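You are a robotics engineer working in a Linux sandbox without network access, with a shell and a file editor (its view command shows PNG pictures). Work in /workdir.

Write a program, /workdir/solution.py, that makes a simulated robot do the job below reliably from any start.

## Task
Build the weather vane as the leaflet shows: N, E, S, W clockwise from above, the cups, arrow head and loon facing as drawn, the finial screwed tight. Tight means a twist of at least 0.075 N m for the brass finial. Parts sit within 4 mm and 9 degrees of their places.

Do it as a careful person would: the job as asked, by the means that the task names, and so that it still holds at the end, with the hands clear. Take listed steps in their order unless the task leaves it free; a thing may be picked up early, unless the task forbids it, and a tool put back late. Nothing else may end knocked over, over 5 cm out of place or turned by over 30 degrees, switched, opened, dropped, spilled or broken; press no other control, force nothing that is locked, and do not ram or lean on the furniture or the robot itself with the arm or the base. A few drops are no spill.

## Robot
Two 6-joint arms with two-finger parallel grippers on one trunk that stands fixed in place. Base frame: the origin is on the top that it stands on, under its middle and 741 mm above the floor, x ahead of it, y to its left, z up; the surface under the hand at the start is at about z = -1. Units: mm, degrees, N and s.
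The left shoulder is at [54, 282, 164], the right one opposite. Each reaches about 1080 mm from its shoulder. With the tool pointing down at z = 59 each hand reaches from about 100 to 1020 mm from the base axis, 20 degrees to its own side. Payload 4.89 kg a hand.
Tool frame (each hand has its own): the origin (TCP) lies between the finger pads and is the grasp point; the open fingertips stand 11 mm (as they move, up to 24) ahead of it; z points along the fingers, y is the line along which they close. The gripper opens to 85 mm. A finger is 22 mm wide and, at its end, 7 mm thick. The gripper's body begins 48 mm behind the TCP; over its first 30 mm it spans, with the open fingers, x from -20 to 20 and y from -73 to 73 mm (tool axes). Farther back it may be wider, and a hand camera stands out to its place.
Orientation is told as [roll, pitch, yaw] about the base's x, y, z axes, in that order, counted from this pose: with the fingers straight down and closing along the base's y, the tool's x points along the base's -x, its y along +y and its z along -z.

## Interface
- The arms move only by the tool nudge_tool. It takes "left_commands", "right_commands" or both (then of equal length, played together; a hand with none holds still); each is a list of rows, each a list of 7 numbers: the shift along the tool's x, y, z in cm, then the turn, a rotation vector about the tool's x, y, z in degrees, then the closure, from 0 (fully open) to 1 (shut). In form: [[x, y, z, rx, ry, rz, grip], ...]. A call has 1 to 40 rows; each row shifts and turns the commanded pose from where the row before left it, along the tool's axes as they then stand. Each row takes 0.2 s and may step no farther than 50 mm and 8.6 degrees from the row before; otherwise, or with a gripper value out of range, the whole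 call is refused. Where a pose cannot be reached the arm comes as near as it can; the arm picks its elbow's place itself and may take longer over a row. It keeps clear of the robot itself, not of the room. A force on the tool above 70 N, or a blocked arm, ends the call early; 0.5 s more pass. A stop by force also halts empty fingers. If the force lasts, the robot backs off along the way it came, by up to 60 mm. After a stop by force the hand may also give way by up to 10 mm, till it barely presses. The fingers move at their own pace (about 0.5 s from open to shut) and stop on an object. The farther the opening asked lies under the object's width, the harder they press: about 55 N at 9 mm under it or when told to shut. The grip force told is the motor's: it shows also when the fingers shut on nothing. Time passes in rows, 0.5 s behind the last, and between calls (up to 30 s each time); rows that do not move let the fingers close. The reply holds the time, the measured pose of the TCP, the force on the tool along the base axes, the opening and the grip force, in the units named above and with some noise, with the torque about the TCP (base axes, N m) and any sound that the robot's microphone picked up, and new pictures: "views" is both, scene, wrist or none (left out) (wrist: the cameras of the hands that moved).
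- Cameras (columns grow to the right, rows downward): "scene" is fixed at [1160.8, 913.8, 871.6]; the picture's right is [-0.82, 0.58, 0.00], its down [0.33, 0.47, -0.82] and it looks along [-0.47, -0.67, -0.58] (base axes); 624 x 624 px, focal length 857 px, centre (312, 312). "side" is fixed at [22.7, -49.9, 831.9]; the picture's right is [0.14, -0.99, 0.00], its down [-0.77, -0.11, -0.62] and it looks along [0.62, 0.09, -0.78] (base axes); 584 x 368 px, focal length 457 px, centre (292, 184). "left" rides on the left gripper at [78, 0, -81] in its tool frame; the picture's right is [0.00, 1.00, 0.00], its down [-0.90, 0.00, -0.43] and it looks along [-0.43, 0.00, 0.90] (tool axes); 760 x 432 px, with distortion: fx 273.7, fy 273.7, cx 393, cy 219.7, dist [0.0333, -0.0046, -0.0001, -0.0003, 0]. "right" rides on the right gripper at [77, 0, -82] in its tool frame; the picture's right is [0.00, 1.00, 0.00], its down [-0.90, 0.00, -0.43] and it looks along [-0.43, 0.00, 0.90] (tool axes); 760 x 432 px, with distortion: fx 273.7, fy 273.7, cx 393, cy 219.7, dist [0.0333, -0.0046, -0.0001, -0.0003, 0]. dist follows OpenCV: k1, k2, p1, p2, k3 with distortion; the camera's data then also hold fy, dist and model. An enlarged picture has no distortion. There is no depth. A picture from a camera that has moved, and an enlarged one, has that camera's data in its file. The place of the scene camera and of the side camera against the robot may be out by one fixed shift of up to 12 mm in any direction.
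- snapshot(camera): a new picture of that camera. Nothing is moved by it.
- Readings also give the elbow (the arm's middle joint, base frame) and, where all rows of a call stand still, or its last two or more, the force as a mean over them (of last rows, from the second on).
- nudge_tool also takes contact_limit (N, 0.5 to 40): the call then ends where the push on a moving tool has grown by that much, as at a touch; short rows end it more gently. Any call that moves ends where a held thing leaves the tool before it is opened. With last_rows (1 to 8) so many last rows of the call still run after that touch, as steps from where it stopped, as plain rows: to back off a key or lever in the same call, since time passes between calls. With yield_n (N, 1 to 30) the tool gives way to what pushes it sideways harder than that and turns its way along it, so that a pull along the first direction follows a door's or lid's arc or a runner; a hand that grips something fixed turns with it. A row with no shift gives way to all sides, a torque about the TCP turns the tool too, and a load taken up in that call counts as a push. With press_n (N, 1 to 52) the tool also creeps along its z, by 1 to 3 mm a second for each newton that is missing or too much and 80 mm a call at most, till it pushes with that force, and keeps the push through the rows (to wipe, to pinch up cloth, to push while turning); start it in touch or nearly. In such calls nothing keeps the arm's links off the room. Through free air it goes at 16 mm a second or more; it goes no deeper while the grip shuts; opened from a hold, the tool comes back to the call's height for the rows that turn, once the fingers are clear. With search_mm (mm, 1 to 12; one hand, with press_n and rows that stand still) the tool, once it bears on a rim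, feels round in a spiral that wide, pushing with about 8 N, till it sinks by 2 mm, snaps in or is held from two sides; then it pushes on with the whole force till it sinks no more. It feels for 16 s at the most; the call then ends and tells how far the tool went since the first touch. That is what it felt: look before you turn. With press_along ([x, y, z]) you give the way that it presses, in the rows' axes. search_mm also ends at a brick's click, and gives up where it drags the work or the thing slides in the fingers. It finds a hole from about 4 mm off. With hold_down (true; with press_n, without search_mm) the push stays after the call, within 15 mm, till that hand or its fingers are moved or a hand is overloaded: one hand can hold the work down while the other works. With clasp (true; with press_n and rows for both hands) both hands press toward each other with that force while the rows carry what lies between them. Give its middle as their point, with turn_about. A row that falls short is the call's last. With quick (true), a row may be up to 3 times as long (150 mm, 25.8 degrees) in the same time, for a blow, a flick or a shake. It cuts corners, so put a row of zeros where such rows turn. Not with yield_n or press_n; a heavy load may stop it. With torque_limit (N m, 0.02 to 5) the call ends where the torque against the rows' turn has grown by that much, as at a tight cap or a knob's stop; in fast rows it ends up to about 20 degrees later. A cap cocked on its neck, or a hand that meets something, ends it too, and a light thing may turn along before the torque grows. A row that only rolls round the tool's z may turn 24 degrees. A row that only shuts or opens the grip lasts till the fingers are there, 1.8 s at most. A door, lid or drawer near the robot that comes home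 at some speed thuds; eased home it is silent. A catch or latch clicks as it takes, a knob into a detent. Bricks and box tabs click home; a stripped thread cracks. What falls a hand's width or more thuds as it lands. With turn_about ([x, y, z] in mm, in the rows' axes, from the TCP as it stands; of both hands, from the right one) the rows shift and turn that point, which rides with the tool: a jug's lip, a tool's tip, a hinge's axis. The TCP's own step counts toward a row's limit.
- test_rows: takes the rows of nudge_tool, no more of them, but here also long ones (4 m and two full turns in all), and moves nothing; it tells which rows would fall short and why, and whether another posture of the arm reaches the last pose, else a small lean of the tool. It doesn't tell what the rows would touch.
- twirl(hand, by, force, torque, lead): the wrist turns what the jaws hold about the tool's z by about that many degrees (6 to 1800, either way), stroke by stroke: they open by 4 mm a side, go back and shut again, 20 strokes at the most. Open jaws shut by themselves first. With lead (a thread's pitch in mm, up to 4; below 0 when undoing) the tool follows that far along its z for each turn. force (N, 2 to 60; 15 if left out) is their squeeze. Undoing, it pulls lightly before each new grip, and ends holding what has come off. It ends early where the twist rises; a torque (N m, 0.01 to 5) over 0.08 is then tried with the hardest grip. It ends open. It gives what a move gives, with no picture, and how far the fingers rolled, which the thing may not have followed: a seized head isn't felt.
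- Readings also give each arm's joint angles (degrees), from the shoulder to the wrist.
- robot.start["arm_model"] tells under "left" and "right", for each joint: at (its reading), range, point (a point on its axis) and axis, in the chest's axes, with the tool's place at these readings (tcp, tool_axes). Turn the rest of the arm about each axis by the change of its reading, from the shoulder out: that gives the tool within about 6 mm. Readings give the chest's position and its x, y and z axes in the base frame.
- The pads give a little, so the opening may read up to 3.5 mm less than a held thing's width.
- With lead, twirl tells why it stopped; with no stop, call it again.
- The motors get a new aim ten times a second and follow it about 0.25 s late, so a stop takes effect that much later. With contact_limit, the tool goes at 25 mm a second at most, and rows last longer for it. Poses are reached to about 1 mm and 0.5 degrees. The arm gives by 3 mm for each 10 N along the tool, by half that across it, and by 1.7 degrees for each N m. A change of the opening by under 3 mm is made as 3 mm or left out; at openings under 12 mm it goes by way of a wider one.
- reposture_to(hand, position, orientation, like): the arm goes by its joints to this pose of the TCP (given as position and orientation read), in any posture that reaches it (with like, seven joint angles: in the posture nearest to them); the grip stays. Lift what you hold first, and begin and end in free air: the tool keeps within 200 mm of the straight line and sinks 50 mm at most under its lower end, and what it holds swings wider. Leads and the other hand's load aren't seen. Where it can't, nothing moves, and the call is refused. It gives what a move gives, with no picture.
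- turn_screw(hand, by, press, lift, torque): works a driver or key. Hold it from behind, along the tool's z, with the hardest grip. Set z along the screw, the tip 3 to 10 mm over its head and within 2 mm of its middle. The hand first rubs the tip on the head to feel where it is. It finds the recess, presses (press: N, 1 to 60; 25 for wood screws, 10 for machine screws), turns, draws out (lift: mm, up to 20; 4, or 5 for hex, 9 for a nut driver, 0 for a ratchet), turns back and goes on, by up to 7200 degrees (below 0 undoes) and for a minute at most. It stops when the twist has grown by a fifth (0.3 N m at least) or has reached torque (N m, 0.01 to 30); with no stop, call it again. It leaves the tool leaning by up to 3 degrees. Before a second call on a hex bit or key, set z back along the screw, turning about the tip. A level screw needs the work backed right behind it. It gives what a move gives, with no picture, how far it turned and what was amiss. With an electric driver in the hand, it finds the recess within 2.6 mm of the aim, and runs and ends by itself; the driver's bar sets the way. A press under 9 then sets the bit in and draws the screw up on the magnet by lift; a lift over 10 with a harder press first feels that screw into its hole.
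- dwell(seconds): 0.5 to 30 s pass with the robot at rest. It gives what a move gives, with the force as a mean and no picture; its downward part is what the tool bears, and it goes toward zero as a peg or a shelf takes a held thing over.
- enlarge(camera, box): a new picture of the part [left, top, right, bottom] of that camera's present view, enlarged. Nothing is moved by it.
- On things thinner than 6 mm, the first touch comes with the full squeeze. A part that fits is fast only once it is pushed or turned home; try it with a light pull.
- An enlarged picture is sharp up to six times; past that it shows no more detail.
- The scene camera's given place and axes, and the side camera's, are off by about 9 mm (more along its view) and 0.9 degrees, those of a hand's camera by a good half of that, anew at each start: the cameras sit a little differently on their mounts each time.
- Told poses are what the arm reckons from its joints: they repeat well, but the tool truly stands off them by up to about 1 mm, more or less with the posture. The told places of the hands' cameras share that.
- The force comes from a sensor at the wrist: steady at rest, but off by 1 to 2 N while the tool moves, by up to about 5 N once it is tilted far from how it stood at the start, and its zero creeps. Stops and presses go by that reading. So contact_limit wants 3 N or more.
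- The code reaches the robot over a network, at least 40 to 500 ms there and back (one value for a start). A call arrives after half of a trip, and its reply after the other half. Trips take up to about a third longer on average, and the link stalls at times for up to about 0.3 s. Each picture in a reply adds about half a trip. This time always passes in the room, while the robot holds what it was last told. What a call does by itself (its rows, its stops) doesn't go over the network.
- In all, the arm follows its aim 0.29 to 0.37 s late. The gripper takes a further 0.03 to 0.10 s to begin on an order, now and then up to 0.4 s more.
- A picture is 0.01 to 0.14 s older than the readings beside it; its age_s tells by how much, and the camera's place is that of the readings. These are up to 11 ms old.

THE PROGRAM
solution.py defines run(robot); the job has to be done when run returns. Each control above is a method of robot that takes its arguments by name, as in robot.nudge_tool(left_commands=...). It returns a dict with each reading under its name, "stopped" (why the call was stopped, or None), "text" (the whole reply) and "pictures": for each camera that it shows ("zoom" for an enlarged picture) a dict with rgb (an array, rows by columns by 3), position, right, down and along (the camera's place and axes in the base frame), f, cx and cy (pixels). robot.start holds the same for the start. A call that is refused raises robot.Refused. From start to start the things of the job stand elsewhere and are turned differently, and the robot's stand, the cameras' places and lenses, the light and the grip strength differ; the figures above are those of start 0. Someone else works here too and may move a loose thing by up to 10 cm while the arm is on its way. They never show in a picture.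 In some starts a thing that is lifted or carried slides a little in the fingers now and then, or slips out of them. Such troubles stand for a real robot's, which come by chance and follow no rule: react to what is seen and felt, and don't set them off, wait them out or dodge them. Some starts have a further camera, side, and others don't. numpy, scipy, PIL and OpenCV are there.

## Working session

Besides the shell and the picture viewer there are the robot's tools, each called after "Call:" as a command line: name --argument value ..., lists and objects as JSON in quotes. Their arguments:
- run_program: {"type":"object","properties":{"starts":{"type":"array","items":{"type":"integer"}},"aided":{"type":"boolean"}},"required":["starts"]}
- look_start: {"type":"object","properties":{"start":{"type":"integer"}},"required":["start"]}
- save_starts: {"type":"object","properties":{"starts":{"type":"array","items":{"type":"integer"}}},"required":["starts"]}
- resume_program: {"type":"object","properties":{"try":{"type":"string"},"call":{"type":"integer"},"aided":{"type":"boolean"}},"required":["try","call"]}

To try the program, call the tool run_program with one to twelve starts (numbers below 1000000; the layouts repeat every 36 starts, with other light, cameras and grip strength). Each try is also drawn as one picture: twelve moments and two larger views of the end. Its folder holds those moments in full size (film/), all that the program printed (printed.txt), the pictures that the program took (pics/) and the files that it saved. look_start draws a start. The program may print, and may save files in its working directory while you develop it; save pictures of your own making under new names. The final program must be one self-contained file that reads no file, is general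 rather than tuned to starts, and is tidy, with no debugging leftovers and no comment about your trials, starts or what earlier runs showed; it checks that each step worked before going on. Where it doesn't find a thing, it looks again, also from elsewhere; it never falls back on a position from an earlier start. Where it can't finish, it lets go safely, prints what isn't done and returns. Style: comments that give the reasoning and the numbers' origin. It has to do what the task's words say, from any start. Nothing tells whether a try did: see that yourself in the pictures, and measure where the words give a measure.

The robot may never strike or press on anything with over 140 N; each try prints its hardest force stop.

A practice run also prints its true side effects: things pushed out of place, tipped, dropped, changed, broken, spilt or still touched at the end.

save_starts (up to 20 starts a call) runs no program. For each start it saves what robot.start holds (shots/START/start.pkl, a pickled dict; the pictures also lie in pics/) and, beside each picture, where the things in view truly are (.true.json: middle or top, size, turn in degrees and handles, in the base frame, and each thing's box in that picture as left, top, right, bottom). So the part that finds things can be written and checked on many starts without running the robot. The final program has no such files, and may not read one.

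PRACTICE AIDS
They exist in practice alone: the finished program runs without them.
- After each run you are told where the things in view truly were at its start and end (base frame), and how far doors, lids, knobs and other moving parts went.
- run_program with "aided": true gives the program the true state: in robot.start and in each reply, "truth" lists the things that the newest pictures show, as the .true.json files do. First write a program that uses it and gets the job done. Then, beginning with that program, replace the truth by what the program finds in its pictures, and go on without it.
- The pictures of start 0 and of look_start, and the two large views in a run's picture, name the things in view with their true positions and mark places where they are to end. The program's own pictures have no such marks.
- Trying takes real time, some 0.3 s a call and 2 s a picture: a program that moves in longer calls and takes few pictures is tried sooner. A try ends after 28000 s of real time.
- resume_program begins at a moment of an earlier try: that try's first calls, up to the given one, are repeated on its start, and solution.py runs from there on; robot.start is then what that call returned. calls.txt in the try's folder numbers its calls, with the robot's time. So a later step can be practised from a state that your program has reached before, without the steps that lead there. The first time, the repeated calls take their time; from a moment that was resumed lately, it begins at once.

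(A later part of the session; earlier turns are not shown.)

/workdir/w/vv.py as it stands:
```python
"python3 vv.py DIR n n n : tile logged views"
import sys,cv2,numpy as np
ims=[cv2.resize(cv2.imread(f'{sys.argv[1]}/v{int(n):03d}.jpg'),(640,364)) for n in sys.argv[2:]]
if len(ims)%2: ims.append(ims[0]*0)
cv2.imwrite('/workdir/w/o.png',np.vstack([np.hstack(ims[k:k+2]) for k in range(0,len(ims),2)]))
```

Call:
run_program --starts '[224,225,226,227,228,229,230,231,232,233,234,235]'

```text
start 224: the program ran to its end; ended at 1670 s after 819 calls; force stops 0; side effects: none; picture: runs/031_start224/film.png
truly, at the start (base frame, mm): weather vane foot middle [497.0, 23.0, 120.0], turned 85.0 degrees; copper rain skirt middle [617.0, -269.0, 17.0], turned 85.0 degrees; large copper ball middle [624.0, -182.0, 26.0], turned 85.0 degrees; compass cross middle [441.0, -166.0, 14.0], turned 130.0 degrees; mast sleeve middle [546.0, -243.0, 32.0], turned 85.0 degrees; cup rotor middle [474.0, 229.0, 18.0], turned 85.0 degrees; small copper ball middle [581.0, 210.0, 20.0], turned 85.0 degrees; brass thrust ring middle [588.0, 297.0, 19.0], turned 85.0 degrees; vane bar middle [651.0, 10.0, 18.0], turned 85.0 degrees; north letter middle [464.0, -348.0, 34.0], turned 85.0 degrees; east letter middle [618.0, -361.0, 34.0], turned 85.0 degrees; south letter middle [541.0, -355.0, 34.0], turned 85.0 degrees; west letter middle [387.0, -341.0, 34.0], turned 85.0 degrees; wind cup middle [455.0, 406.0, 34.0], turned 85.0 degrees; wind cup middle [527.0, 399.0, 34.0], turned 85.0 degrees; wind cup middle [599.0, 393.0, 34.0], turned 85.0 degrees
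truly, at the end (base frame, mm): weather vane foot middle [497.0, 23.0, 120.0], turned 85.0 degrees; copper rain skirt middle [497.0, 24.0, 38.0], turned 62.0 degrees; large copper ball middle [497.0, 23.0, 66.0], turned 108.0 degrees; compass cross middle [497.0, 23.0, 91.0], turned 84.0 degrees; mast sleeve middle [497.0, 23.0, 122.0], turned 83.0 degrees; cup rotor middle [510.0, 22.0, 157.0], turned 85.0 degrees; small copper ball middle [497.0, 23.0, 180.0], turned 55.0 degrees; brass thrust ring middle [497.0, 23.0, 197.0], turned 33.0 degrees; vane bar middle [497.0, 23.0, 211.0], turned -96.0 degrees; north letter middle [421.0, 31.0, 111.0], turned 174.0 degrees; east letter middle [505.0, 100.0, 111.0], turned 83.0 degrees; south letter middle [574.0, 15.0, 111.0], turned -6.0 degrees; west letter middle [489.0, -54.0, 111.0], turned -95.0 degrees; wind cup middle [462.0, -23.0, 173.0], turned -125.0 degrees; wind cup middle [554.0, 15.0, 173.0], turned -5.0 degrees; wind cup middle [475.0, 76.0, 173.0], turned 115.0 degrees
The finial is tight, at 0.17 N m.
The weather vane is built.

start 225: the program ran to its end; ended at 1462 s after 846 calls; force stops 0; side effects: none; picture: runs/031_start225/film.png
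truly, at the start (base frame, mm): weather vane foot middle [505.0, 13.0, 112.0], turned 87.0 degrees; copper rain skirt middle [638.0, -276.0, 9.0], turned 87.0 degrees; large copper ball middle [642.0, -188.0, 18.0], turned 87.0 degrees; compass cross middle [457.0, -180.0, 6.0], turned 132.0 degrees; mast sleeve middle [566.0, -253.0, 23.0], turned 87.0 degrees; cup rotor middle [473.0, 219.0, 10.0], turned 87.0 degrees; small copper ball middle [581.0, 204.0, 12.0], turned 87.0 degrees; brass thrust ring middle [585.0, 292.0, 11.0], turned 87.0 degrees; vane bar middle [660.0, 6.0, 10.0], turned 87.0 degrees; north letter middle [488.0, -362.0, 26.0], turned 87.0 degrees; east letter middle [644.0, -368.0, 26.0], turned 87.0 degrees; south letter middle [566.0, -365.0, 26.0], turned 87.0 degrees; west letter middle [411.0, -358.0, 26.0], turned 87.0 degrees; wind cup middle [446.0, 395.0, 26.0], turned 87.0 degrees; wind cup middle [519.0, 392.0, 26.0], turned 87.0 degrees; wind cup middle [592.0, 389.0, 26.0], turned 87.0 degrees
truly, at the end (base frame, mm): weather vane foot middle [505.0, 13.0, 112.0], turned 87.0 degrees; copper rain skirt middle [505.0, 13.0, 30.0], turned 66.0 degrees; large copper ball middle [506.0, 12.0, 58.0], turned 111.0 degrees; compass cross middle [505.0, 12.0, 84.0], turned 87.0 degrees; mast sleeve middle [506.0, 13.0, 115.0], turned 104.0 degrees; cup rotor middle [519.0, 12.0, 150.0], turned 90.0 degrees; small copper ball middle [506.0, 12.0, 173.0], turned 59.0 degrees; brass thrust ring middle [506.0, 12.0, 190.0], turned 49.0 degrees; vane bar middle [505.0, 13.0, 204.0], turned -93.0 degrees; north letter middle [428.0, 16.0, 104.0], turned 177.0 degrees; east letter middle [509.0, 90.0, 104.0], turned 87.0 degrees;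 south letter middle [583.0, 9.0, 104.0], turned -3.0 degrees; west letter middle [502.0, -66.0, 104.0], turned -93.0 degrees; wind cup middle [479.0, 64.0, 166.0], turned 120.0 degrees; wind cup middle [564.0, 10.0, 166.0], turned 0.0 degrees; wind cup middle [475.0, -37.0, 166.0], turned -119.0 degrees
The finial is tight, at 0.15 N m.
The weather vane is built.

start 226: the program ran to its end; ended at 1418 s after 840 calls; force stops 0; side effects: none; picture: runs/031_start226/film.png
truly, at the start (base frame, mm): weather vane foot middle [531.0, 50.0, 110.0], turned 89.0 degrees; copper rain skirt middle [666.0, -223.0, 11.0], turned 89.0 degrees; large copper ball middle [668.0, -139.0, 19.0], turned 89.0 degrees; compass cross middle [491.0, -136.0, 8.0], turned 134.0 degrees; mast sleeve middle [597.0, -203.0, 25.0], turned 89.0 degrees; cup rotor middle [495.0, 246.0, 12.0], turned 89.0 degrees; small copper ball middle [599.0, 235.0, 14.0], turned 89.0 degrees; brass thrust ring middle [601.0, 319.0, 13.0], turned 89.0 degrees; vane bar middle [680.0, 47.0, 12.0], turned 89.0 degrees; north letter middle [525.0, -309.0, 27.0], turned 89.0 degrees; east letter middle [674.0, -311.0, 27.0], turned 89.0 degrees; south letter middle [600.0, -310.0, 27.0], turned 89.0 degrees; west letter middle [451.0, -308.0, 27.0], turned 89.0 degrees; wind cup middle [465.0, 414.0, 27.0], turned 89.0 degrees; wind cup middle [534.0, 413.0, 27.0], turned 89.0 degrees; wind cup middle [604.0, 412.0, 27.0], turned 89.0 degrees
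truly, at the end (base frame, mm): weather vane foot middle [530.0, 50.0, 110.0], turned 88.0 degrees; copper rain skirt middle [530.0, 49.0, 31.0], turned 65.0 degrees; large copper ball middle [531.0, 50.0, 58.0], turned 109.0 degrees; compass cross middle [530.0, 50.0, 82.0], turned 87.0 degrees; mast sleeve middle [531.0, 49.0, 112.0], turned 105.0 degrees; cup rotor middle [543.0, 50.0, 145.0], turned 89.0 degrees; small copper ball middle [531.0, 49.0, 168.0], turned 99.0 degrees; brass thrust ring middle [530.0, 50.0, 184.0], turned 48.0 degrees; vane bar middle [530.0, 50.0, 198.0], turned -91.0 degrees; north letter middle [456.0, 54.0, 102.0], turned 179.0 degrees; east letter middle [535.0, 124.0, 102.0], turned 87.0 degrees; south letter middle [605.0, 46.0, 102.0], turned -3.0 degrees; west letter middle [527.0, -25.0, 102.0], turned -93.0 degrees; wind cup middle [505.0, 99.0, 161.0], turned 119.0 degrees; wind cup middle [500.0, 3.0, 161.0], turned -121.0 degrees; wind cup middle [586.0, 47.0, 161.0], turned -1.0 degrees
The finial is tight, at 0.15 N m.
The weather vane is built.

start 227: the program ran to its end; ended at 1611 s after 943 calls; force stops 0; side effects: none; picture: runs/031_start227/film.png
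truly, at the start (base frame, mm): weather vane foot middle [506.0, 48.0, 118.0], turned 90.0 degrees; copper rain skirt middle [651.0, -237.0, 14.0], turned 90.0 degrees; large copper ball middle [652.0, -149.0, 22.0], turned 90.0 degrees; compass cross middle [465.0, -148.0, 11.0], turned 135.0 degrees; mast sleeve middle [578.0, -217.0, 28.0], turned 90.0 degrees; cup rotor middle [467.0, 254.0, 15.0], turned 90.0 degrees; small copper ball middle [576.0, 244.0, 17.0], turned 90.0 degrees; brass thrust ring middle [577.0, 332.0, 16.0], turned 90.0 degrees; vane bar middle [663.0, 47.0, 15.0], turned 90.0 degrees; north letter middle [503.0, -329.0, 31.0], turned 90.0 degrees; east letter middle [660.0, -330.0, 31.0], turned 90.0 degrees; south letter middle [582.0, -330.0, 31.0], turned 90.0 degrees; west letter middle [425.0, -329.0, 31.0], turned 90.0 degrees; wind cup middle [433.0, 431.0, 31.0], turned 90.0 degrees; wind cup middle [506.0, 431.0, 31.0], turned 90.0 degrees; wind cup middle [580.0, 430.0, 31.0], turned 90.0 degrees
truly, at the end (base frame, mm): weather vane foot middle [506.0, 47.0, 118.0], turned 90.0 degrees; copper rain skirt middle [506.0, 47.0, 35.0], turned 52.0 degrees; large copper ball middle [507.0, 47.0, 64.0], turned 140.0 degrees; compass cross middle [506.0, 47.0, 89.0], turned 88.0 degrees; mast sleeve middle [506.0, 47.0, 120.0], turned 89.0 degrees; cup rotor middle [519.0, 47.0, 156.0], turned 89.0 degrees; small copper ball middle [507.0, 48.0, 179.0], turned 68.0 degrees; brass thrust ring middle [506.0, 47.0, 196.0], turned 68.0 degrees; vane bar middle [506.0, 47.0, 211.0], turned -92.0 degrees; north letter middle [428.0, 50.0, 110.0], turned 178.0 degrees; east letter middle [509.0, 126.0, 110.0], turned 88.0 degrees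; south letter middle [584.0, 45.0, 110.0], turned -2.0 degrees; west letter middle [504.0, -31.0, 110.0], turned -92.0 degrees; wind cup middle [565.0, 43.0, 172.0], turned -1.0 degrees; wind cup middle [474.0, -1.0, 172.0], turned -121.0 degrees; wind cup middle [480.0, 100.0, 172.0], turned 119.0 degrees
Trying again, since the right arm was stopped: stopped in row 18 (right hand): the held thing left the tool; the commanded pose is now the measured one.
Trying again, since the rotor is no longer where it was.
The finial is tight, at 0.19 N m.
The weather vane is built.

start 228: the program ran to its end; ended at 1518 s after 871 calls; force stops 0; side effects: none; picture: runs/031_start228/film.png
truly, at the start (base frame, mm): weather vane foot middle [479.0, 124.0, 119.0], turned 102.0 degrees; copper rain skirt middle [682.0, -122.0, 15.0], turned 102.0 degrees; large copper ball middle [663.0, -36.0, 24.0], turned 102.0 degrees; compass cross middle [482.0, -76.0, 12.0], turned 147.0 degrees; mast sleeve middle [606.0, -119.0, 29.0], turned 102.0 degrees; cup rotor middle [396.0, 316.0, 16.0], turned 102.0 degrees; small copper ball middle [505.0, 329.0, 18.0], turned 102.0 degrees; brass thrust ring middle [486.0, 415.0, 17.0], turned 102.0 degrees; vane bar middle [632.0, 157.0, 16.0], turned 102.0 degrees; north letter middle [558.0, -244.0, 32.0], turned 102.0 degrees; east letter middle [711.0, -211.0, 32.0], turned 102.0 degrees; south letter middle [635.0, -228.0, 32.0], turned 102.0 degrees; west letter middle [482.0, -261.0, 32.0], turned 102.0 degrees; wind cup middle [324.0, 481.0, 32.0], turned 102.0 degrees; wind cup middle [396.0, 496.0, 32.0], turned 102.0 degrees; wind cup middle [468.0, 511.0, 32.0], turned 102.0 degrees
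truly, at the end (base frame, mm): weather vane foot middle [479.0, 124.0, 119.0], turned 102.0 degrees; copper rain skirt middle [479.0, 124.0, 36.0], turned 80.0 degrees; large copper ball middle [479.0, 123.0, 65.0], turned 113.0 degrees; compass cross middle [479.0, 124.0, 90.0], turned 102.0 degrees; mast sleeve middle [479.0, 123.0, 121.0], turned 116.0 degrees; cup rotor middle [492.0, 126.0, 157.0], turned 102.0 degrees; small copper ball middle [479.0, 124.0, 180.0], turned 83.0 degrees; brass thrust ring middle [479.0, 124.0, 196.0], turned 63.0 degrees; vane bar middle [479.0, 124.0, 211.0], turned -78.0 degrees; north letter middle [402.0, 108.0, 110.0], turned -168.0 degrees; east letter middle [462.0, 200.0, 110.0], turned 102.0 degrees; south letter middle [555.0, 140.0, 110.0], turned 12.0 degrees; west letter middle [495.0, 47.0, 110.0], turned -78.0 degrees; wind cup middle [458.0, 69.0, 173.0], turned -108.0 degrees; wind cup middle [442.0, 169.0, 173.0], turned 132.0 degrees; wind cup middle [536.0, 133.0, 173.0], turned 12.0 degrees
The finial is tight, at 0.18 N m.
The weather vane is built.

start 229: the program ran to its end; ended at 1383 s after 856 calls; force stops 0; side effects: none; picture: runs/031_start229/film.png
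truly, at the start (base frame, mm): weather vane foot middle [489.0, 51.0, 120.0], turned 86.0 degrees; copper rain skirt middle [617.0, -241.0, 16.0], turned 86.0 degrees; large copper ball middle [623.0, -153.0, 25.0], turned 86.0 degrees; compass cross middle [438.0, -141.0, 13.0], turned 131.0 degrees; mast sleeve middle [546.0, -216.0, 30.0], turned 86.0 degrees; cup rotor middle [461.0, 258.0, 17.0], turned 86.0 degrees; small copper ball middle [569.0, 241.0, 19.0], turned 86.0 degrees; brass thrust ring middle [575.0, 329.0, 18.0], turned 86.0 degrees; vane bar middle [645.0, 41.0, 17.0], turned 86.0 degrees; north letter middle [466.0, -324.0, 33.0], turned 86.0 degrees; east letter middle [621.0, -334.0, 33.0], turned 86.0 degrees; south letter middle [543.0, -329.0, 33.0], turned 86.0 degrees; west letter middle [388.0, -319.0, 33.0], turned 86.0 degrees; wind cup middle [437.0, 435.0, 33.0], turned 86.0 degrees; wind cup middle [510.0, 431.0, 33.0], turned 86.0 degrees; wind cup middle [583.0, 426.0, 33.0], turned 86.0 degrees
truly, at the end (base frame, mm): weather vane foot middle [489.0, 51.0, 120.0], turned 86.0 degrees; copper rain skirt middle [488.0, 51.0, 37.0], turned 77.0 degrees; large copper ball middle [489.0, 51.0, 66.0], turned 110.0 degrees; compass cross middle [489.0, 51.0, 91.0], turned 86.0 degrees; mast sleeve middle [489.0, 52.0, 122.0], turned 79.0 degrees; cup rotor middle [502.0, 50.0, 157.0], turned 85.0 degrees; small copper ball middle [489.0, 51.0, 181.0], turned 54.0 degrees; brass thrust ring middle [489.0, 51.0, 197.0], turned 22.0 degrees; vane bar middle [489.0, 51.0, 212.0], turned -94.0 degrees; north letter middle [411.0, 57.0, 111.0], turned 176.0 degrees; east letter middle [495.0, 129.0, 111.0], turned 86.0 degrees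; south letter middle [567.0, 46.0, 111.0], turned -6.0 degrees; west letter middle [484.0, -27.0, 111.0], turned -95.0 degrees; wind cup middle [454.0, 5.0, 174.0], turned -125.0 degrees; wind cup middle [466.0, 105.0, 174.0], turned 115.0 degrees; wind cup middle [548.0, 45.0, 174.0], turned -4.0 degrees
The finial is tight, at 0.16 N m.
The weather vane is built.

start 230: the program ran to its end; ended at 1486 s after 888 calls; force stops 0; side effects: none; picture: runs/031_start230/film.png
truly, at the start (base frame, mm): weather vane foot middle [485.0, 112.0, 114.0], turned 97.0 degrees; copper rain skirt middle [661.0, -143.0, 13.0], turned 97.0 degrees; large copper ball middle [650.0, -58.0, 21.0], turned 97.0 degrees; compass cross middle [471.0, -81.0, 10.0], turned 142.0 degrees; mast sleeve middle [588.0, -133.0, 27.0], turned 97.0 degrees; cup rotor middle [420.0, 305.0, 14.0], turned 97.0 degrees; small copper ball middle [526.0, 309.0, 16.0], turned 97.0 degrees; brass thrust ring middle [515.0, 394.0, 15.0], turned 97.0 degrees; vane bar middle [635.0, 131.0, 14.0], turned 97.0 degrees; north letter middle [531.0, -251.0, 30.0], turned 97.0 degrees; east letter middle [682.0, -231.0, 30.0], turned 97.0 degrees; south letter middle [606.0, -241.0, 30.0], turned 97.0 degrees; west letter middle [456.0, -260.0, 30.0], turned 97.0 degrees; wind cup middle [364.0, 470.0, 30.0], turned 97.0 degrees; wind cup middle [435.0, 479.0, 30.0], turned 97.0 degrees; wind cup middle [506.0, 488.0, 30.0], turned 97.0 degrees
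truly, at the end (base frame, mm): weather vane foot middle [484.0, 111.0, 114.0], turned 96.0 degrees; copper rain skirt middle [485.0, 111.0, 34.0], turned 78.0 degrees; large copper ball middle [484.0, 111.0, 61.0], turned 115.0 degrees; compass cross middle [484.0, 111.0, 86.0], turned 97.0 degrees; mast sleeve middle [484.0, 111.0, 116.0], turned 111.0 degrees; cup rotor middle [497.0, 112.0, 150.0], turned 96.0 degrees; small copper ball middle [484.0, 111.0, 173.0], turned 78.0 degrees; brass thrust ring middle [484.0, 111.0, 189.0], turned 61.0 degrees; vane bar middle [484.0, 111.0, 204.0], turned -83.0 degrees; north letter middle [409.0, 102.0, 106.0], turned -173.0 degrees; east letter middle [475.0, 186.0, 106.0], turned 96.0 degrees; south letter middle [560.0, 120.0, 106.0], turned 6.0 degrees; west letter middle [493.0, 35.0, 106.0], turned -83.0 degrees; wind cup middle [452.0, 158.0, 167.0], turned 126.0 degrees; wind cup middle [459.0, 60.0, 167.0], turned -114.0 degrees; wind cup middle [541.0, 115.0, 167.0], turned 6.0 degrees
Trying again, since the left arm was stopped: stopped in row 1 (left hand): the held thing left the tool; the commanded pose is now the measured one.
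The finial is tight, at 0.23 N m.
The weather vane is built.

start 231: the program ran to its end; ended at 1506 s after 926 calls; force stops 0; side effects: none; picture: runs/031_start231/film.png
truly, at the start (base frame, mm): weather vane foot middle [455.0, 146.0, 119.0], turned 100.0 degrees; copper rain skirt middle [654.0, -112.0, 13.0], turned 100.0 degrees; large copper ball middle [638.0, -24.0, 22.0], turned 100.0 degrees; compass cross middle [452.0, -57.0, 10.0], turned 145.0 degrees; mast sleeve middle [577.0, -106.0, 28.0], turned 100.0 degrees; cup rotor middle [377.0, 345.0, 14.0], turned 100.0 degrees; small copper ball middle [488.0, 355.0, 16.0], turned 100.0 degrees; brass thrust ring middle [472.0, 443.0, 15.0], turned 100.0 degrees; vane bar middle [612.0, 175.0, 14.0], turned 100.0 degrees; north letter middle [524.0, -232.0, 30.0], turned 100.0 degrees; east letter middle [681.0, -203.0, 30.0], turned 100.0 degrees; south letter middle [602.0, -218.0, 30.0], turned 100.0 degrees; west letter middle [445.0, -246.0, 30.0], turned 100.0 degrees; wind cup middle [310.0, 515.0, 31.0], turned 100.0 degrees; wind cup middle [383.0, 528.0, 31.0], turned 100.0 degrees; wind cup middle [457.0, 542.0, 31.0], turned 100.0 degrees
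truly, at the end (base frame, mm): weather vane foot middle [456.0, 147.0, 119.0], turned 100.0 degrees; copper rain skirt middle [457.0, 146.0, 35.0], turned 78.0 degrees; large copper ball middle [457.0, 147.0, 63.0], turned 122.0 degrees; compass cross middle [456.0, 147.0, 89.0], turned 100.0 degrees; mast sleeve middle [457.0, 146.0, 121.0], turned 107.0 degrees; cup rotor middle [469.0, 149.0, 157.0], turned 101.0 degrees; small copper ball middle [456.0, 146.0, 181.0], turned 71.0 degrees; brass thrust ring middle [457.0, 147.0, 198.0], turned 66.0 degrees; vane bar middle [456.0, 147.0, 213.0], turned -79.0 degrees; north letter middle [378.0, 133.0, 110.0], turned -169.0 degrees; east letter middle [442.0, 226.0, 110.0], turned 100.0 degrees; south letter middle [535.0, 161.0, 110.0], turned 10.0 degrees; west letter middle [470.0, 69.0, 110.0], turned -80.0 degrees; wind cup middle [419.0, 193.0, 174.0], turned 131.0 degrees; wind cup middle [435.0, 91.0, 174.0], turned -109.0 degrees; wind cup middle [515.0, 157.0, 174.0], turned 12.0 degrees
Trying again, since the leaflet can't be moved.
The finial is tight, at 0.15 N m.
The weather vane is built.

start 232: the program ran to its end; ended at 1431 s after 885 calls; force stops 0; side effects: none; picture: runs/031_start232/film.png
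truly, at the start (base frame, mm): weather vane foot middle [472.0, 151.0, 117.0], turned 99.0 degrees; copper rain skirt middle [652.0, -95.0, 18.0], turned 99.0 degrees; large copper ball middle [639.0, -12.0, 26.0], turned 99.0 degrees; compass cross middle [464.0, -39.0, 15.0], turned 144.0 degrees; mast sleeve middle [580.0, -87.0, 32.0], turned 99.0 degrees; cup rotor middle [404.0, 340.0, 19.0], turned 99.0 degrees; small copper ball middle [508.0, 346.0, 20.0], turned 99.0 degrees; brass thrust ring middle [496.0, 429.0, 19.0], turned 99.0 degrees; vane bar middle [620.0, 174.0, 19.0], turned 99.0 degrees; north letter middle [527.0, -204.0, 34.0], turned 99.0 degrees; east letter middle [675.0, -182.0, 34.0], turned 99.0 degrees; south letter middle [601.0, -193.0, 34.0], turned 99.0 degrees; west letter middle [453.0, -216.0, 34.0], turned 99.0 degrees; wind cup middle [345.0, 501.0, 34.0], turned 99.0 degrees; wind cup middle [414.0, 512.0, 34.0], turned 99.0 degrees; wind cup middle [483.0, 522.0, 34.0], turned 99.0 degrees
truly, at the end (base frame, mm): weather vane foot middle [473.0, 151.0, 117.0], turned 98.0 degrees; copper rain skirt middle [473.0, 152.0, 38.0], turned 76.0 degrees; large copper ball middle [473.0, 151.0, 65.0], turned 121.0 degrees; compass cross middle [474.0, 151.0, 90.0], turned 99.0 degrees; mast sleeve middle [474.0, 151.0, 119.0], turned 88.0 degrees; cup rotor middle [486.0, 153.0, 153.0], turned 98.0 degrees; small copper ball middle [473.0, 151.0, 176.0], turned 100.0 degrees; brass thrust ring middle [473.0, 151.0, 191.0], turned 41.0 degrees; vane bar middle [473.0, 151.0, 206.0], turned 98.0 degrees; north letter middle [400.0, 140.0, 109.0], turned -172.0 degrees; east letter middle [462.0, 225.0, 109.0], turned 98.0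 degrees; south letter middle [547.0, 163.0, 109.0], turned 9.0 degrees; west letter middle [485.0, 77.0, 109.0], turned 98.0 degrees; wind cup middle [450.0, 100.0, 169.0], turned -111.0 degrees; wind cup middle [441.0, 197.0, 169.0], turned 129.0 degrees; wind cup middle [529.0, 157.0, 169.0], turned 8.0 degrees
Trying again, since the cross caught 6 mm over its place.
The finial is tight, at 0.17 N m.
The weather vane is built.

start 233: the program ran to its end; ended at 1480 s after 894 calls; force stops 0; side effects: none; picture: runs/031_start233/film.png
truly, at the start (base frame, mm): weather vane foot middle [504.0, -15.0, 118.0], turned 84.0 degrees; copper rain skirt middle [618.0, -315.0, 14.0], turned 84.0 degrees; large copper ball middle [628.0, -227.0, 23.0], turned 84.0 degrees; compass cross middle [442.0, -206.0, 11.0], turned 129.0 degrees; mast sleeve middle [547.0, -287.0, 29.0], turned 84.0 degrees; cup rotor middle [486.0, 194.0, 15.0], turned 84.0 degrees; small copper ball middle [594.0, 172.0, 17.0], turned 84.0 degrees; brass thrust ring middle [604.0, 260.0, 16.0], turned 84.0 degrees; vane bar middle [660.0, -33.0, 15.0], turned 84.0 degrees; north letter middle [461.0, -391.0, 31.0], turned 84.0 degrees; east letter middle [617.0, -409.0, 31.0], turned 84.0 degrees; south letter middle [539.0, -400.0, 31.0], turned 84.0 degrees; west letter middle [383.0, -382.0, 31.0], turned 84.0 degrees; wind cup middle [471.0, 374.0, 32.0], turned 84.0 degrees; wind cup middle [544.0, 366.0, 32.0], turned 84.0 degrees; wind cup middle [617.0, 357.0, 32.0], turned 84.0 degrees
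truly, at the end (base frame, mm): weather vane foot middle [505.0, -14.0, 118.0], turned 83.0 degrees; copper rain skirt middle [505.0, -13.0, 35.0], turned 75.0 degrees; large copper ball middle [506.0, -14.0, 64.0], turned 105.0 degrees; compass cross middle [505.0, -14.0, 89.0], turned 83.0 degrees; mast sleeve middle [506.0, -14.0, 121.0], turned 61.0 degrees; cup rotor middle [519.0, -16.0, 156.0], turned 83.0 degrees; small copper ball middle [505.0, -14.0, 180.0], turned 56.0 degrees; brass thrust ring middle [506.0, -14.0, 196.0], turned 30.0 degrees; vane bar middle [506.0, -14.0, 211.0], turned -97.0 degrees; north letter middle [428.0, -5.0, 110.0], turned 173.0 degrees; east letter middle [515.0, 64.0, 110.0], turned 83.0 degrees; south letter middle [584.0, -23.0, 110.0], turned -7.0 degrees; west letter middle [496.0, -92.0, 110.0], turned -97.0 degrees; wind cup middle [485.0, 41.0, 173.0], turned 113.0 degrees; wind cup middle [469.0, -59.0, 173.0], turned -127.0 degrees; wind cup middle [564.0, -24.0, 173.0], turned -6.0 degrees
The finial is tight, at 0.16 N m.
The weather vane is built.

start 234: the program ran to its end; ended at 1823 s after 880 calls; force stops 0; side effects: none; picture: runs/031_start234/film.png
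truly, at the start (base frame, mm): weather vane foot middle [502.0, 61.0, 117.0], turned 90.0 degrees; copper rain skirt middle [645.0, -219.0, 15.0], turned 90.0 degrees; large copper ball middle [645.0, -132.0, 24.0], turned 90.0 degrees; compass cross middle [463.0, -132.0, 12.0], turned 135.0 degrees; mast sleeve middle [573.0, -199.0, 29.0], turned 90.0 degrees; cup rotor middle [463.0, 263.0, 16.0], turned 90.0 degrees; small copper ball middle [570.0, 253.0, 18.0], turned 90.0 degrees; brass thrust ring middle [571.0, 339.0, 17.0], turned 90.0 degrees; vane bar middle [656.0, 60.0, 16.0], turned 90.0 degrees; north letter middle [500.0, -310.0, 32.0], turned 90.0 degrees; east letter middle [654.0, -310.0, 32.0], turned 90.0 degrees; south letter middle [577.0, -310.0, 32.0], turned 90.0 degrees; west letter middle [423.0, -309.0, 32.0], turned 90.0 degrees; wind cup middle [429.0, 436.0, 32.0], turned 90.0 degrees; wind cup middle [501.0, 436.0, 32.0], turned 90.0 degrees; wind cup middle [574.0, 435.0, 32.0], turned 90.0 degrees
truly, at the end (base frame, mm): weather vane foot middle [503.0, 61.0, 117.0], turned 90.0 degrees; copper rain skirt middle [503.0, 61.0, 36.0], turned 66.0 degrees; large copper ball middle [503.0, 61.0, 64.0], turned 109.0 degrees; compass cross middle [503.0, 61.0, 89.0], turned 90.0 degrees; mast sleeve middle [503.0, 62.0, 120.0], turned 98.0 degrees; cup rotor middle [516.0, 61.0, 154.0], turned 90.0 degrees; small copper ball middle [503.0, 61.0, 177.0], turned 67.0 degrees; brass thrust ring middle [503.0, 61.0, 194.0], turned 74.0 degrees; vane bar middle [503.0, 61.0, 208.0], turned 88.0 degrees; north letter middle [426.0, 62.0, 109.0], turned 180.0 degrees; east letter middle [503.0, 138.0, 109.0], turned 90.0 degrees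; south letter middle [579.0, 61.0, 109.0], turned 0.0 degrees; west letter middle [503.0, -16.0, 109.0], turned 90.0 degrees; wind cup middle [472.0, 13.0, 171.0], turned -120.0 degrees; wind cup middle [561.0, 59.0, 171.0], turned 0.0 degrees; wind cup middle [476.0, 113.0, 171.0], turned 119.0 degrees
The finial is tight, at 0.14 N m.
The weather vane is built.

start 235: the program ran to its end; ended at 1701 s after 936 calls; force stops 0; side effects: none; picture: runs/031_start235/film.png
truly, at the start (base frame, mm): weather vane foot middle [489.0, 94.0, 116.0], turned 97.0 degrees; copper rain skirt middle [662.0, -163.0, 15.0], turned 97.0 degrees; large copper ball middle [652.0, -79.0, 24.0], turned 97.0 degrees; compass cross middle [473.0, -99.0, 13.0], turned 142.0 degrees; mast sleeve middle [589.0, -153.0, 30.0], turned 97.0 degrees; cup rotor middle [427.0, 287.0, 16.0], turned 97.0 degrees; small copper ball middle [533.0, 290.0, 18.0], turned 97.0 degrees; brass thrust ring middle [524.0, 374.0, 17.0], turned 97.0 degrees; vane bar middle [640.0, 111.0, 16.0], turned 97.0 degrees; north letter middle [531.0, -269.0, 32.0], turned 97.0 degrees; east letter middle [682.0, -252.0, 32.0], turned 97.0 degrees; south letter middle [606.0, -260.0, 32.0], turned 97.0 degrees; west letter middle [455.0, -278.0, 32.0], turned 97.0 degrees; wind cup middle [374.0, 453.0, 33.0], turned 97.0 degrees; wind cup middle [444.0, 461.0, 33.0], turned 97.0 degrees; wind cup middle [515.0, 469.0, 33.0], turned 97.0 degrees
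truly, at the end (base frame, mm): weather vane foot middle [488.0, 93.0, 116.0], turned 96.0 degrees; copper rain skirt middle [488.0, 92.0, 36.0], turned 73.0 degrees; large copper ball middle [489.0, 93.0, 64.0], turned 125.0 degrees; compass cross middle [488.0, 93.0, 88.0], turned 96.0 degrees; mast sleeve middle [488.0, 93.0, 119.0], turned 125.0 degrees; cup rotor middle [501.0, 94.0, 153.0], turned 97.0 degrees; small copper ball middle [489.0, 92.0, 176.0], turned 69.0 degrees; brass thrust ring middle [488.0, 93.0, 192.0], turned 62.0 degrees; vane bar middle [488.0, 93.0, 206.0], turned -83.0 degrees; north letter middle [412.0, 85.0, 108.0], turned -174.0 degrees; east letter middle [479.0, 169.0, 108.0], turned 96.0 degrees; south letter middle [563.0, 102.0, 108.0], turned 6.0 degrees; west letter middle [497.0, 18.0, 108.0], turned 96.0 degrees; wind cup middle [456.0, 139.0, 169.0], turned 127.0 degrees; wind cup middle [545.0, 97.0, 169.0], turned 7.0 degrees; wind cup middle [464.0, 40.0, 169.0], turned -113.0 degrees
Trying again, since the large ball has slid too far in the fingers.
Trying again, since the large ball has slid too far in the fingers.
The finial is tight, at 0.17 N m.
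The weather vane is built.
```

```bash
cd /workdir && for d in runs/031_*; do echo "== $d"; grep -n '!!' $d/log.txt | cut -c1-170; done; ls runs/031_start224 | grep -v '^v[0-9]' | head -40; ls runs/031_start224/film
```

```text
== runs/031_start224
123:  free 0.77 0.88 (1.1 -0.1 -1.8 |-0.1 0.2 1.0) !! slid #57
== runs/031_start225
82:  free 0.76 0.85 (0.2 -0.3 2.9 |-0.3 -0.2 1.1) !! slid #36
126:  free 0.66 0.85 (0.2 -0.1 4.1 |-0.3 -0.2 1.3) !! slid #60
170:  free 0.59 0.88 (-0.2 -1.1 4.3 |1.8 0.0 2.0) !! slid #79
== runs/031_start226
109:  free 0.77 0.83 (-0.8 -0.6 1.5 |-0.1 -0.1 0.1) !! slid #50
123:  free 0.72 0.86 (-0.3 0.5 2.8 |0.2 -0.2 -0.4) !! slid #58
153:  free 0.82 0.94 (-1.6 0.6 0.9 |1.5 -0.0 -4.1) !! slid #71
280:  free 0.86 0.91 (0.0 0.2 1.6 |-0.1 -3.7 -0.1) !! slid #128
== runs/031_start227
98:!! sound heard thud
100:!! the right arm was stopped: stopped in row 18 (right hand): the held thing left the tool; the commanded pose is now the measured one
102:!! lost at (-155.3 -73.3 276.9 |-0.4 0.5 -0.8)
133:  free 0.79 0.86 (1.0 0.9 1.2 |-0.3 -0.0 -0.2) !! slid #62
173:!! the rotor is no longer where it was
184:  free 0.76 0.92 (1.0 -0.8 -1.5 |-2.3 0.1 3.5) !! slid #86
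201:  free 0.85 0.91 (0.6 -0.7 -1.9 |0.6 -0.1 -0.2) !! slid #93
271:  free 0.87 0.92 (0.9 -0.7 -2.0 |-0.6 0.3 -0.0) !! slid #124
285:  free 0.68 0.83 (-0.4 -0.3 2.6 |0.1 -0.0 0.1) !! slid #131
299:  free 0.73 0.86 (0.2 -0.5 -2.6 |-0.8 0.0 -0.6) !! slid #139
300:  free 0.73 0.89 (0.5 -0.5 -2.4 |-1.0 -0.6 -0.6) !! slid #140
== runs/031_start228
39:  free 0.60 0.95 (-3.4 0.8 2.3 |-0.1 -0.4 -0.9) !! slid #20
65:  free 0.66 0.91 (-0.8 0.5 -0.9 |3.3 0.2 -2.3) !! slid #31
122:  free 0.53 0.81 (0.1 0.7 20.9 |-0.1 0.1 -0.3) !! slid #59
261:  free 0.53 0.92 (-0.5 -0.9 21.9 |-0.7 0.0 1.0) !! slid #121
== runs/031_start229
262:  free 0.90 0.95 (-2.1 -0.3 1.7 |-1.5 -0.0 0.2) !! slid #118
== runs/031_start230
193:!! the left arm was stopped: stopped in row 1 (left hand): the held thing left the tool; the commanded pose is now the measured one
195:!! lost at (370.4 6.2 46.9 |-0.0 0.0 0.0)
247:  free 0.85 0.90 (-0.6 -0.8 0.6 |0.2 0.4 -0.1) !! slid #109
274:  free 0.57 0.85 (0.4 -0.2 18.6 |-0.4 -0.0 0.4) !! slid #123
== runs/031_start231
305:!! the leaflet can't be moved
== runs/031_start232
68:  free 0.65 0.92 (-0.7 0.9 -0.4 |-2.5 -0.0 2.3) !! slid #31
76:!! the cross caught 6 mm over its place
82:  free 0.82 0.91 (-0.6 0.2 -0.7 |-3.1 3.2 1.6) !! slid #35
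249:  free 0.48 0.94 (-0.6 0.8 -0.9 |-1.4 0.0 4.4) !! slid #111
== runs/031_start233
== runs/031_start234
== runs/031_start235
53:  free 0.39 0.77 (-10.9 -0.4 10.2 |-0.0 0.0 -0.3) !! slid #25
55:  free 0.77 0.93 (-11.1 -0.4 10.1 |-1.2 38.0 -1.5) !! slid #26
56:!! the large ball has slid too far in the fingers
63:!! the large ball has slid too far in the fingers
122:  free 0.48 0.88 (0.6 -0.0 14.6 |0.2 -0.0 0.5) !! slid #57
209:  free 0.62 0.89 (-1.5 -0.0 4.6 |0.6 0.0 -1.0) !! slid #99
calls.txt
film
film.png
log.txt
pics
printed.txt
solution.py
state00.pkl
state01.pkl
state02.pkl
state03.pkl
state04.pkl
state05.pkl
state06.pkl
state07.pkl
state08.pkl
state09.pkl
state10.pkl
state11.pkl
state12.pkl
state13.pkl
state14.pkl
state15.pkl
state16.pkl
state17.pkl
survey.pkl
00_0s.png
01_44s.png
02_88s.png
03_207s.png
04_304s.png
05_424s.png
06_583s.png
07_801s.png
08_1040s.png
09_1279s.png
10_1495s.png
11_1670s.png
```

View /workdir/runs/031_start231/film.png

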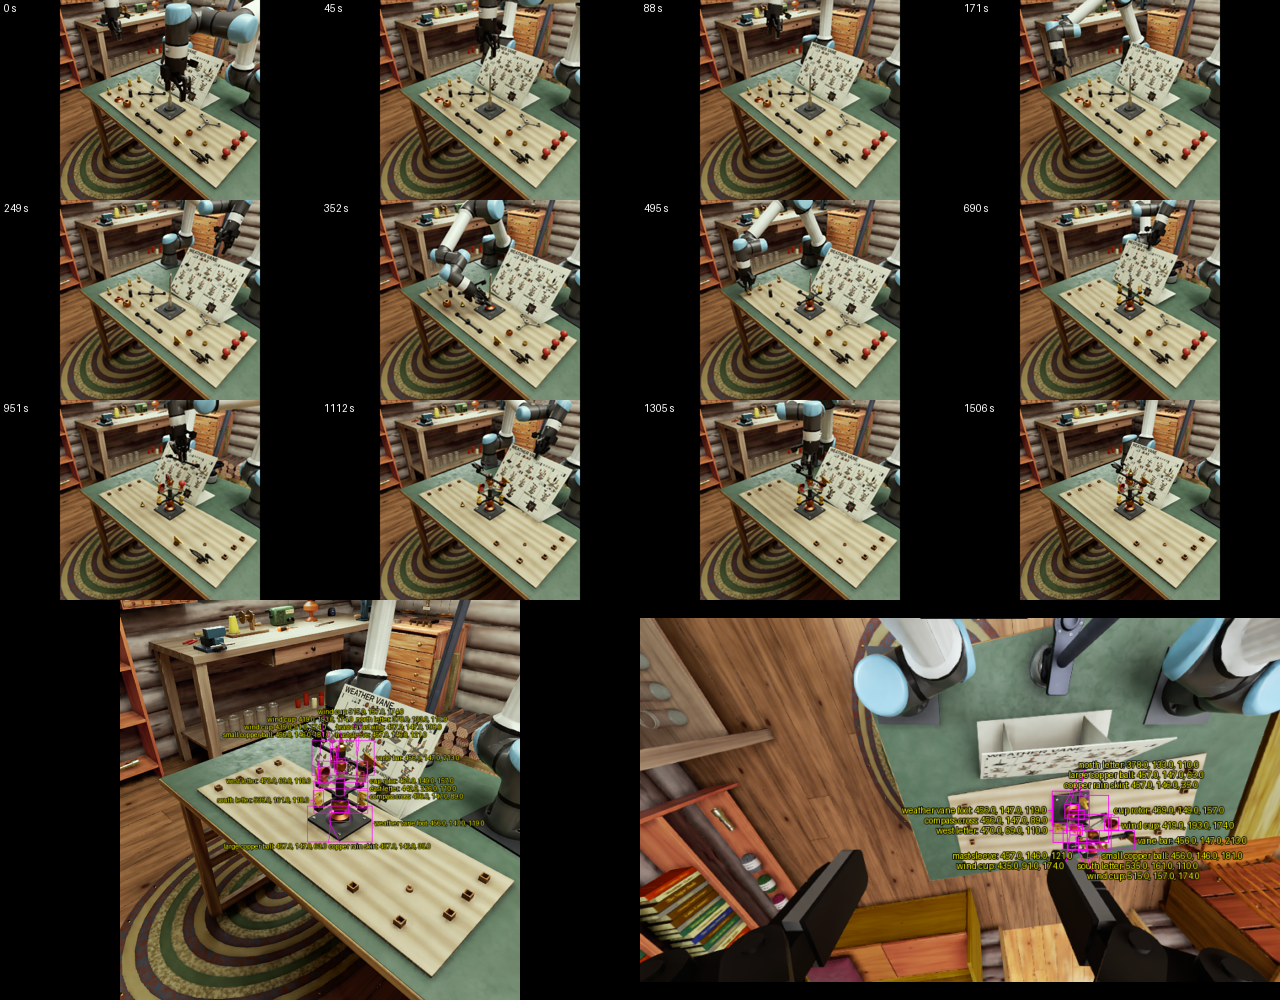

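```bash
cd /workdir && grep -n 'leaflet\|card\|room' runs/031_start231/log.txt | cut -c1-160; sed -n 288,315p runs/031_start231/log.txt | cut -c1-160; echo; sed -n 44,85p runs/031_start235/log.txt | cut -c1-170
```

```text
1:leaflet 0.99 (330.2 14.6 5.4 |-0.1 0.2 94.9) #1
4:leaflet 0.99 (327.5 21.5 -2.4 |-0.0 0.0 95.0) #2
33:room right 21.90 55.48
35:card 2.80 [-1.9, -0.2, -4.7]
37:leaflet 0.79 (311.8 174.7 -2.4 |-0.0 -0.0 93.4) #16
39:card 2.80 [-1.1, 0.0, -3.4]
41:leaflet 0.79 (308.9 172.4 -2.4 |-0.0 -0.0 92.4) #17
43:card 3.20 [-1.3, -1.1, -4.1]
45:leaflet 0.78 (316.1 181.0 -2.4 |-0.0 -0.0 92.6) #18
46:card 3.20 [1.5, -5.3, -0.6]
48:leaflet 0.77 (314.5 180.5 -2.4 |-0.0 -0.0 92.4) #19
162:room left -44.63 116.71
163:card 2.80 [-1.8, -0.3, -4.8]
164:leaflet 0.99 (329.6 -18.0 -2.4 |-0.0 0.0 94.8) #68
288:room right 20.68 55.48
290:card 2.80 [-1.2, -0.2, -4.6]
292:leaflet 0.79 (312.2 174.2 -2.4 |-0.0 -0.0 93.7) #124
294:card 2.80 [-1.0, -0.4, -3.6]
296:leaflet 0.79 (306.1 168.8 -2.4 |0.0 -0.0 92.3) #125
298:card 2.80 [-0.7, -1.0, -3.2]
300:leaflet 0.80 (304.3 166.6 -2.4 |-0.0 -0.0 92.0) #126
302:card 2.80 [-0.6, -1.8, -1.9]
304:leaflet 0.79 (303.6 166.0 -2.4 |-0.0 -0.0 92.0) #127
305:!! the leaflet can't be moved
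393:card 2.80 [-2.0, 0.3, -5.0]
394:leaflet 0.99 (325.0 21.5 -2.4 |-0.0 0.0 94.6) #153
room right 20.68 55.48
   stop: touch
card 2.80 [-1.2, -0.2, -4.6]
   stop: touch
leaflet 0.79 (312.2 174.2 -2.4 |-0.0 -0.0 93.7) #124
   stop: touch
card 2.80 [-1.0, -0.4, -3.6]
   stop: touch
leaflet 0.79 (306.1 168.8 -2.4 |0.0 -0.0 92.3) #125
   stop: touch
card 2.80 [-0.7, -1.0, -3.2]
   stop: touch
leaflet 0.80 (304.3 166.6 -2.4 |-0.0 -0.0 92.0) #126
   stop: touch
card 2.80 [-0.6, -1.8, -1.9]
   stop: touch
leaflet 0.79 (303.6 166.0 -2.4 |-0.0 -0.0 92.0) #127
!! the leaflet can't be moved
== call 712 t 1142.30 cpu 189.67 wall 1901.72
plan finial right tilts 10.10 9.96 cam 0.18 width 24.31 pinch [-8.0, 0.0, 21.43]
  close 0.75 (0.4 -0.5 0.1 |0.0 0.0 -0.0) #128
  shut 24.80 24.31 (-0.3 -0.1 0.1 |0.3 -0.1 -0.0) [-0.5, -1.3, 1.4]
  track foot 0.92 (0.8 -1.0 -0.0 |-0.0 0.0 -0.1) #129
  held 0.86 (-0.2 0.4 -0.5 |0.1 0.0 0.2) 24.80 #130
  side 0.93 0.92 #131
  free 0.89 0.89 (-0.1 0.4 -0.7 |0.2 0.0 -0.4)
  free 0.89 0.89 (-0.1 0.4 -0.7 |0.2 -0.1 -0.3)
   stop: touch

  down -1.50 (-0.3 1.2 -0.2 |0.1 -0.1 -0.0) [-0.3, 5.0, 0.1] 26.40
  track skirt 0.98 (-0.8 1.5 0.3 |-0.0 0.0 -0.0) #20
== call 138 t 307.90 cpu 95.74 wall 676.75
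plan large ball right tilts 50.00 50.00 cam 0.77 width 45.32 pinch [0.0, 0.0, 8.62]
  close 0.96 (-0.4 0.2 -0.1 |-0.0 0.0 -0.0) #21
  shut 42.00 45.32 (0.5 -0.1 0.0 |-0.1 0.1 -0.1) [-2.0, 3.0, 0.6]
  track foot 0.91 (-0.7 0.6 0.0 |0.0 0.0 -0.0) #22
  held 0.30 (-0.1 -1.0 -0.2 |0.0 0.0 0.2) 42.00 #23
  side 0.58 0.48 #24
  free 0.39 0.77 (-10.9 -0.4 10.2 |-0.0 0.0 -0.3) !! slid #25
  free 0.77 0.81 (-11.0 -0.4 10.5 |0.4 -26.0 1.0)
  free 0.77 0.93 (-11.1 -0.4 10.1 |-1.2 38.0 -1.5) !! slid #26
!! the large ball has slid too far in the fingers
== call 156 t 335.00 cpu 106.60 wall 719.24
  track foot 0.95 (0.1 0.3 -0.0 |0.0 0.0 0.1) #27
  held 0.90 (0.1 0.2 0.3 |-0.1 -0.2 -0.2) 42.00 #28
  side 0.36 0.97 #29
  free 0.94 0.93 (0.2 0.2 0.3 |-0.2 -0.2 -0.3)
  free 0.94 0.93 (0.2 0.1 0.3 |-0.2 -0.3 -0.4)
!! the large ball has slid too far in the fingers
== call 165 t 352.40 cpu 108.11 wall 737.80
  held 0.92 (-0.0 -0.2 -0.3 |-0.1 -0.3 -0.1) 42.00 #30
  side 0.55 0.96 #31
  free 0.94 0.92 (1.0 -0.4 -1.6 |0.9 -0.3 0.3)
  free 0.94 0.90 (1.1 -0.4 -1.6 |0.9 -0.9 0.1)
  down 6.50 (0.6 0.5 5.6 |0.4 0.1 0.2) [-0.5, 0.8, 0.1] 42.00
  down -1.50 (0.6 0.5 -0.8 |0.3 -0.0 0.2) [-0.8, 0.6, 1.1] 42.00
  seek [[-192.0, -148.0]] #32
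  identify large ball [0.96] (-189.6 -142.6 -0.7 |0.0 0.0 -94.1) #33
  identify large ball [0.96] (-189.6 -142.6 -0.7 |0.0 0.0 -94.1) #34
plan large ball right tilts 50.02 50.00 cam 0.77 width 45.32 pinch [0.0, 0.0, 12.62]
  close 0.96 (0.1 0.2 0.0 |-0.0 0.0 -0.0) #35
  shut 43.60 45.32 (0.3 -0.6 -0.0 |-0.1 -0.1 -0.2) [-2.1, 2.8, 1.0]
  track foot 0.91 (0.3 0.2 0.0 |0.0 0.0 0.0) #36
  held 0.93 (0.2 -0.5 0.4 |0.0 -0.1 0.0) 43.60 #37
  side 0.68 0.96 #38
  free 0.94 0.94 (-0.0 -0.5 0.7 |-0.1 -0.1 0.1)
  free 0.94 0.95 (0.0 -0.5 0.8 |0.0 0.4 -0.0)
  down 174.34 (-0.4 -0.7 174.4 |-0.1 0.1 -0.3) [-1.8, 2.0, 0.0] 43.60
  down 5 (0.1 -1.5 5.4 |-0.1 0.1 -0.3) [-2.2, 1.8, 0.0] 43.60
  down -1.50 (0.1 -1.4 -0.6 |-0.1 0.1 -0.3) [-2.2, 1.7, 3.1] 43.60
  track large ball 0.95 (-0.1 -0.9 0.2 |-0.1 0.1 -0.0) #39
```

```bash
cd /workdir/w && python3 vv.py ../runs/031_start231 2 16 19 127 && ls ../runs/031_start231/film && sed -n 28,50p ../runs/031_start231/log.txt | cut -c1-150; grep -n "" ../runs/031_start231/calls.txt | sed -n 95,125p | cut -c1-260
```

```text
00_0s.png
01_45s.png
02_88s.png
03_171s.png
04_249s.png
05_352s.png
06_495s.png
07_690s.png
08_951s.png
09_1112s.png
10_1305s.png
11_1506s.png
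  identify finial [0.87 0.69] (-140.0 -85.5 -1.0 |0.2 -0.1 -96.5) #12
  identify finial [0.87 0.69] (-140.0 -85.5 -1.0 |0.2 -0.1 -96.5) #13
  identify ring [0.96] (289.2 -68.8 7.2 |-0.5 -0.5 -100.6) #14
  identify ring [0.96] (289.2 -68.8 7.2 |-0.5 -0.5 -100.6) #15
== call 105 t 209.20 cpu 86.70 wall 568.96
room right 21.90 55.48
   stop: touch
card 2.80 [-1.9, -0.2, -4.7]
   stop: touch
leaflet 0.79 (311.8 174.7 -2.4 |-0.0 -0.0 93.4) #16
   stop: touch
card 2.80 [-1.1, 0.0, -3.4]
   stop: touch
leaflet 0.79 (308.9 172.4 -2.4 |-0.0 -0.0 92.4) #17
   stop: touch
card 3.20 [-1.3, -1.1, -4.1]
   stop: touch
leaflet 0.78 (316.1 181.0 -2.4 |-0.0 -0.0 92.6) #18
card 3.20 [1.5, -5.3, -0.6]
   stop: touch
leaflet 0.77 (314.5 180.5 -2.4 |-0.0 -0.0 92.4) #19
plan skirt right tilts 50.00 50.00 cam 0.77 width 29.89 pinch [-4.0, 0.0, 19.01]
  close 0.98 (0.0 -0.2 0.1 |-0.0 0.0 -0.0) #20
95:95 187.9 s test_rows
96:96 190.9 s nudge_tool
97:97 190.9 s enlarge
98:98 195.1 s test_rows
99:99 200.9 s nudge_tool
100:100 201.2 s test_rows
101:101 205.9 s nudge_tool
102:102 205.9 s enlarge
103:103 206.1 s test_rows
104:104 209.2 s nudge_tool
105:105 209.3 s enlarge
106:106 212.4 s test_rows
107:107 217.1 s nudge_tool
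108:108 217.3 s test_rows
109:109 220.9 s nudge_tool
110:110 222.2 s nudge_tool
111:111 224.9 s nudge_tool
112:112 226.4 s nudge_tool
113:113 227.8 s nudge_tool
114:114 235.4 s nudge_tool
115:115 236.7 s nudge_tool
116:116 237.8 s nudge_tool
117:117 239.2 s nudge_tool
118:118 240.5 s nudge_tool
119:119 240.7 s test_rows
120:120 244.7 s nudge_tool
121:121 244.7 s enlarge
122:122 245.3 s test_rows
123:123 249.1 s nudge_tool
124:124 250.2 s nudge_tool
125:125 252.8 s nudge_tool
```

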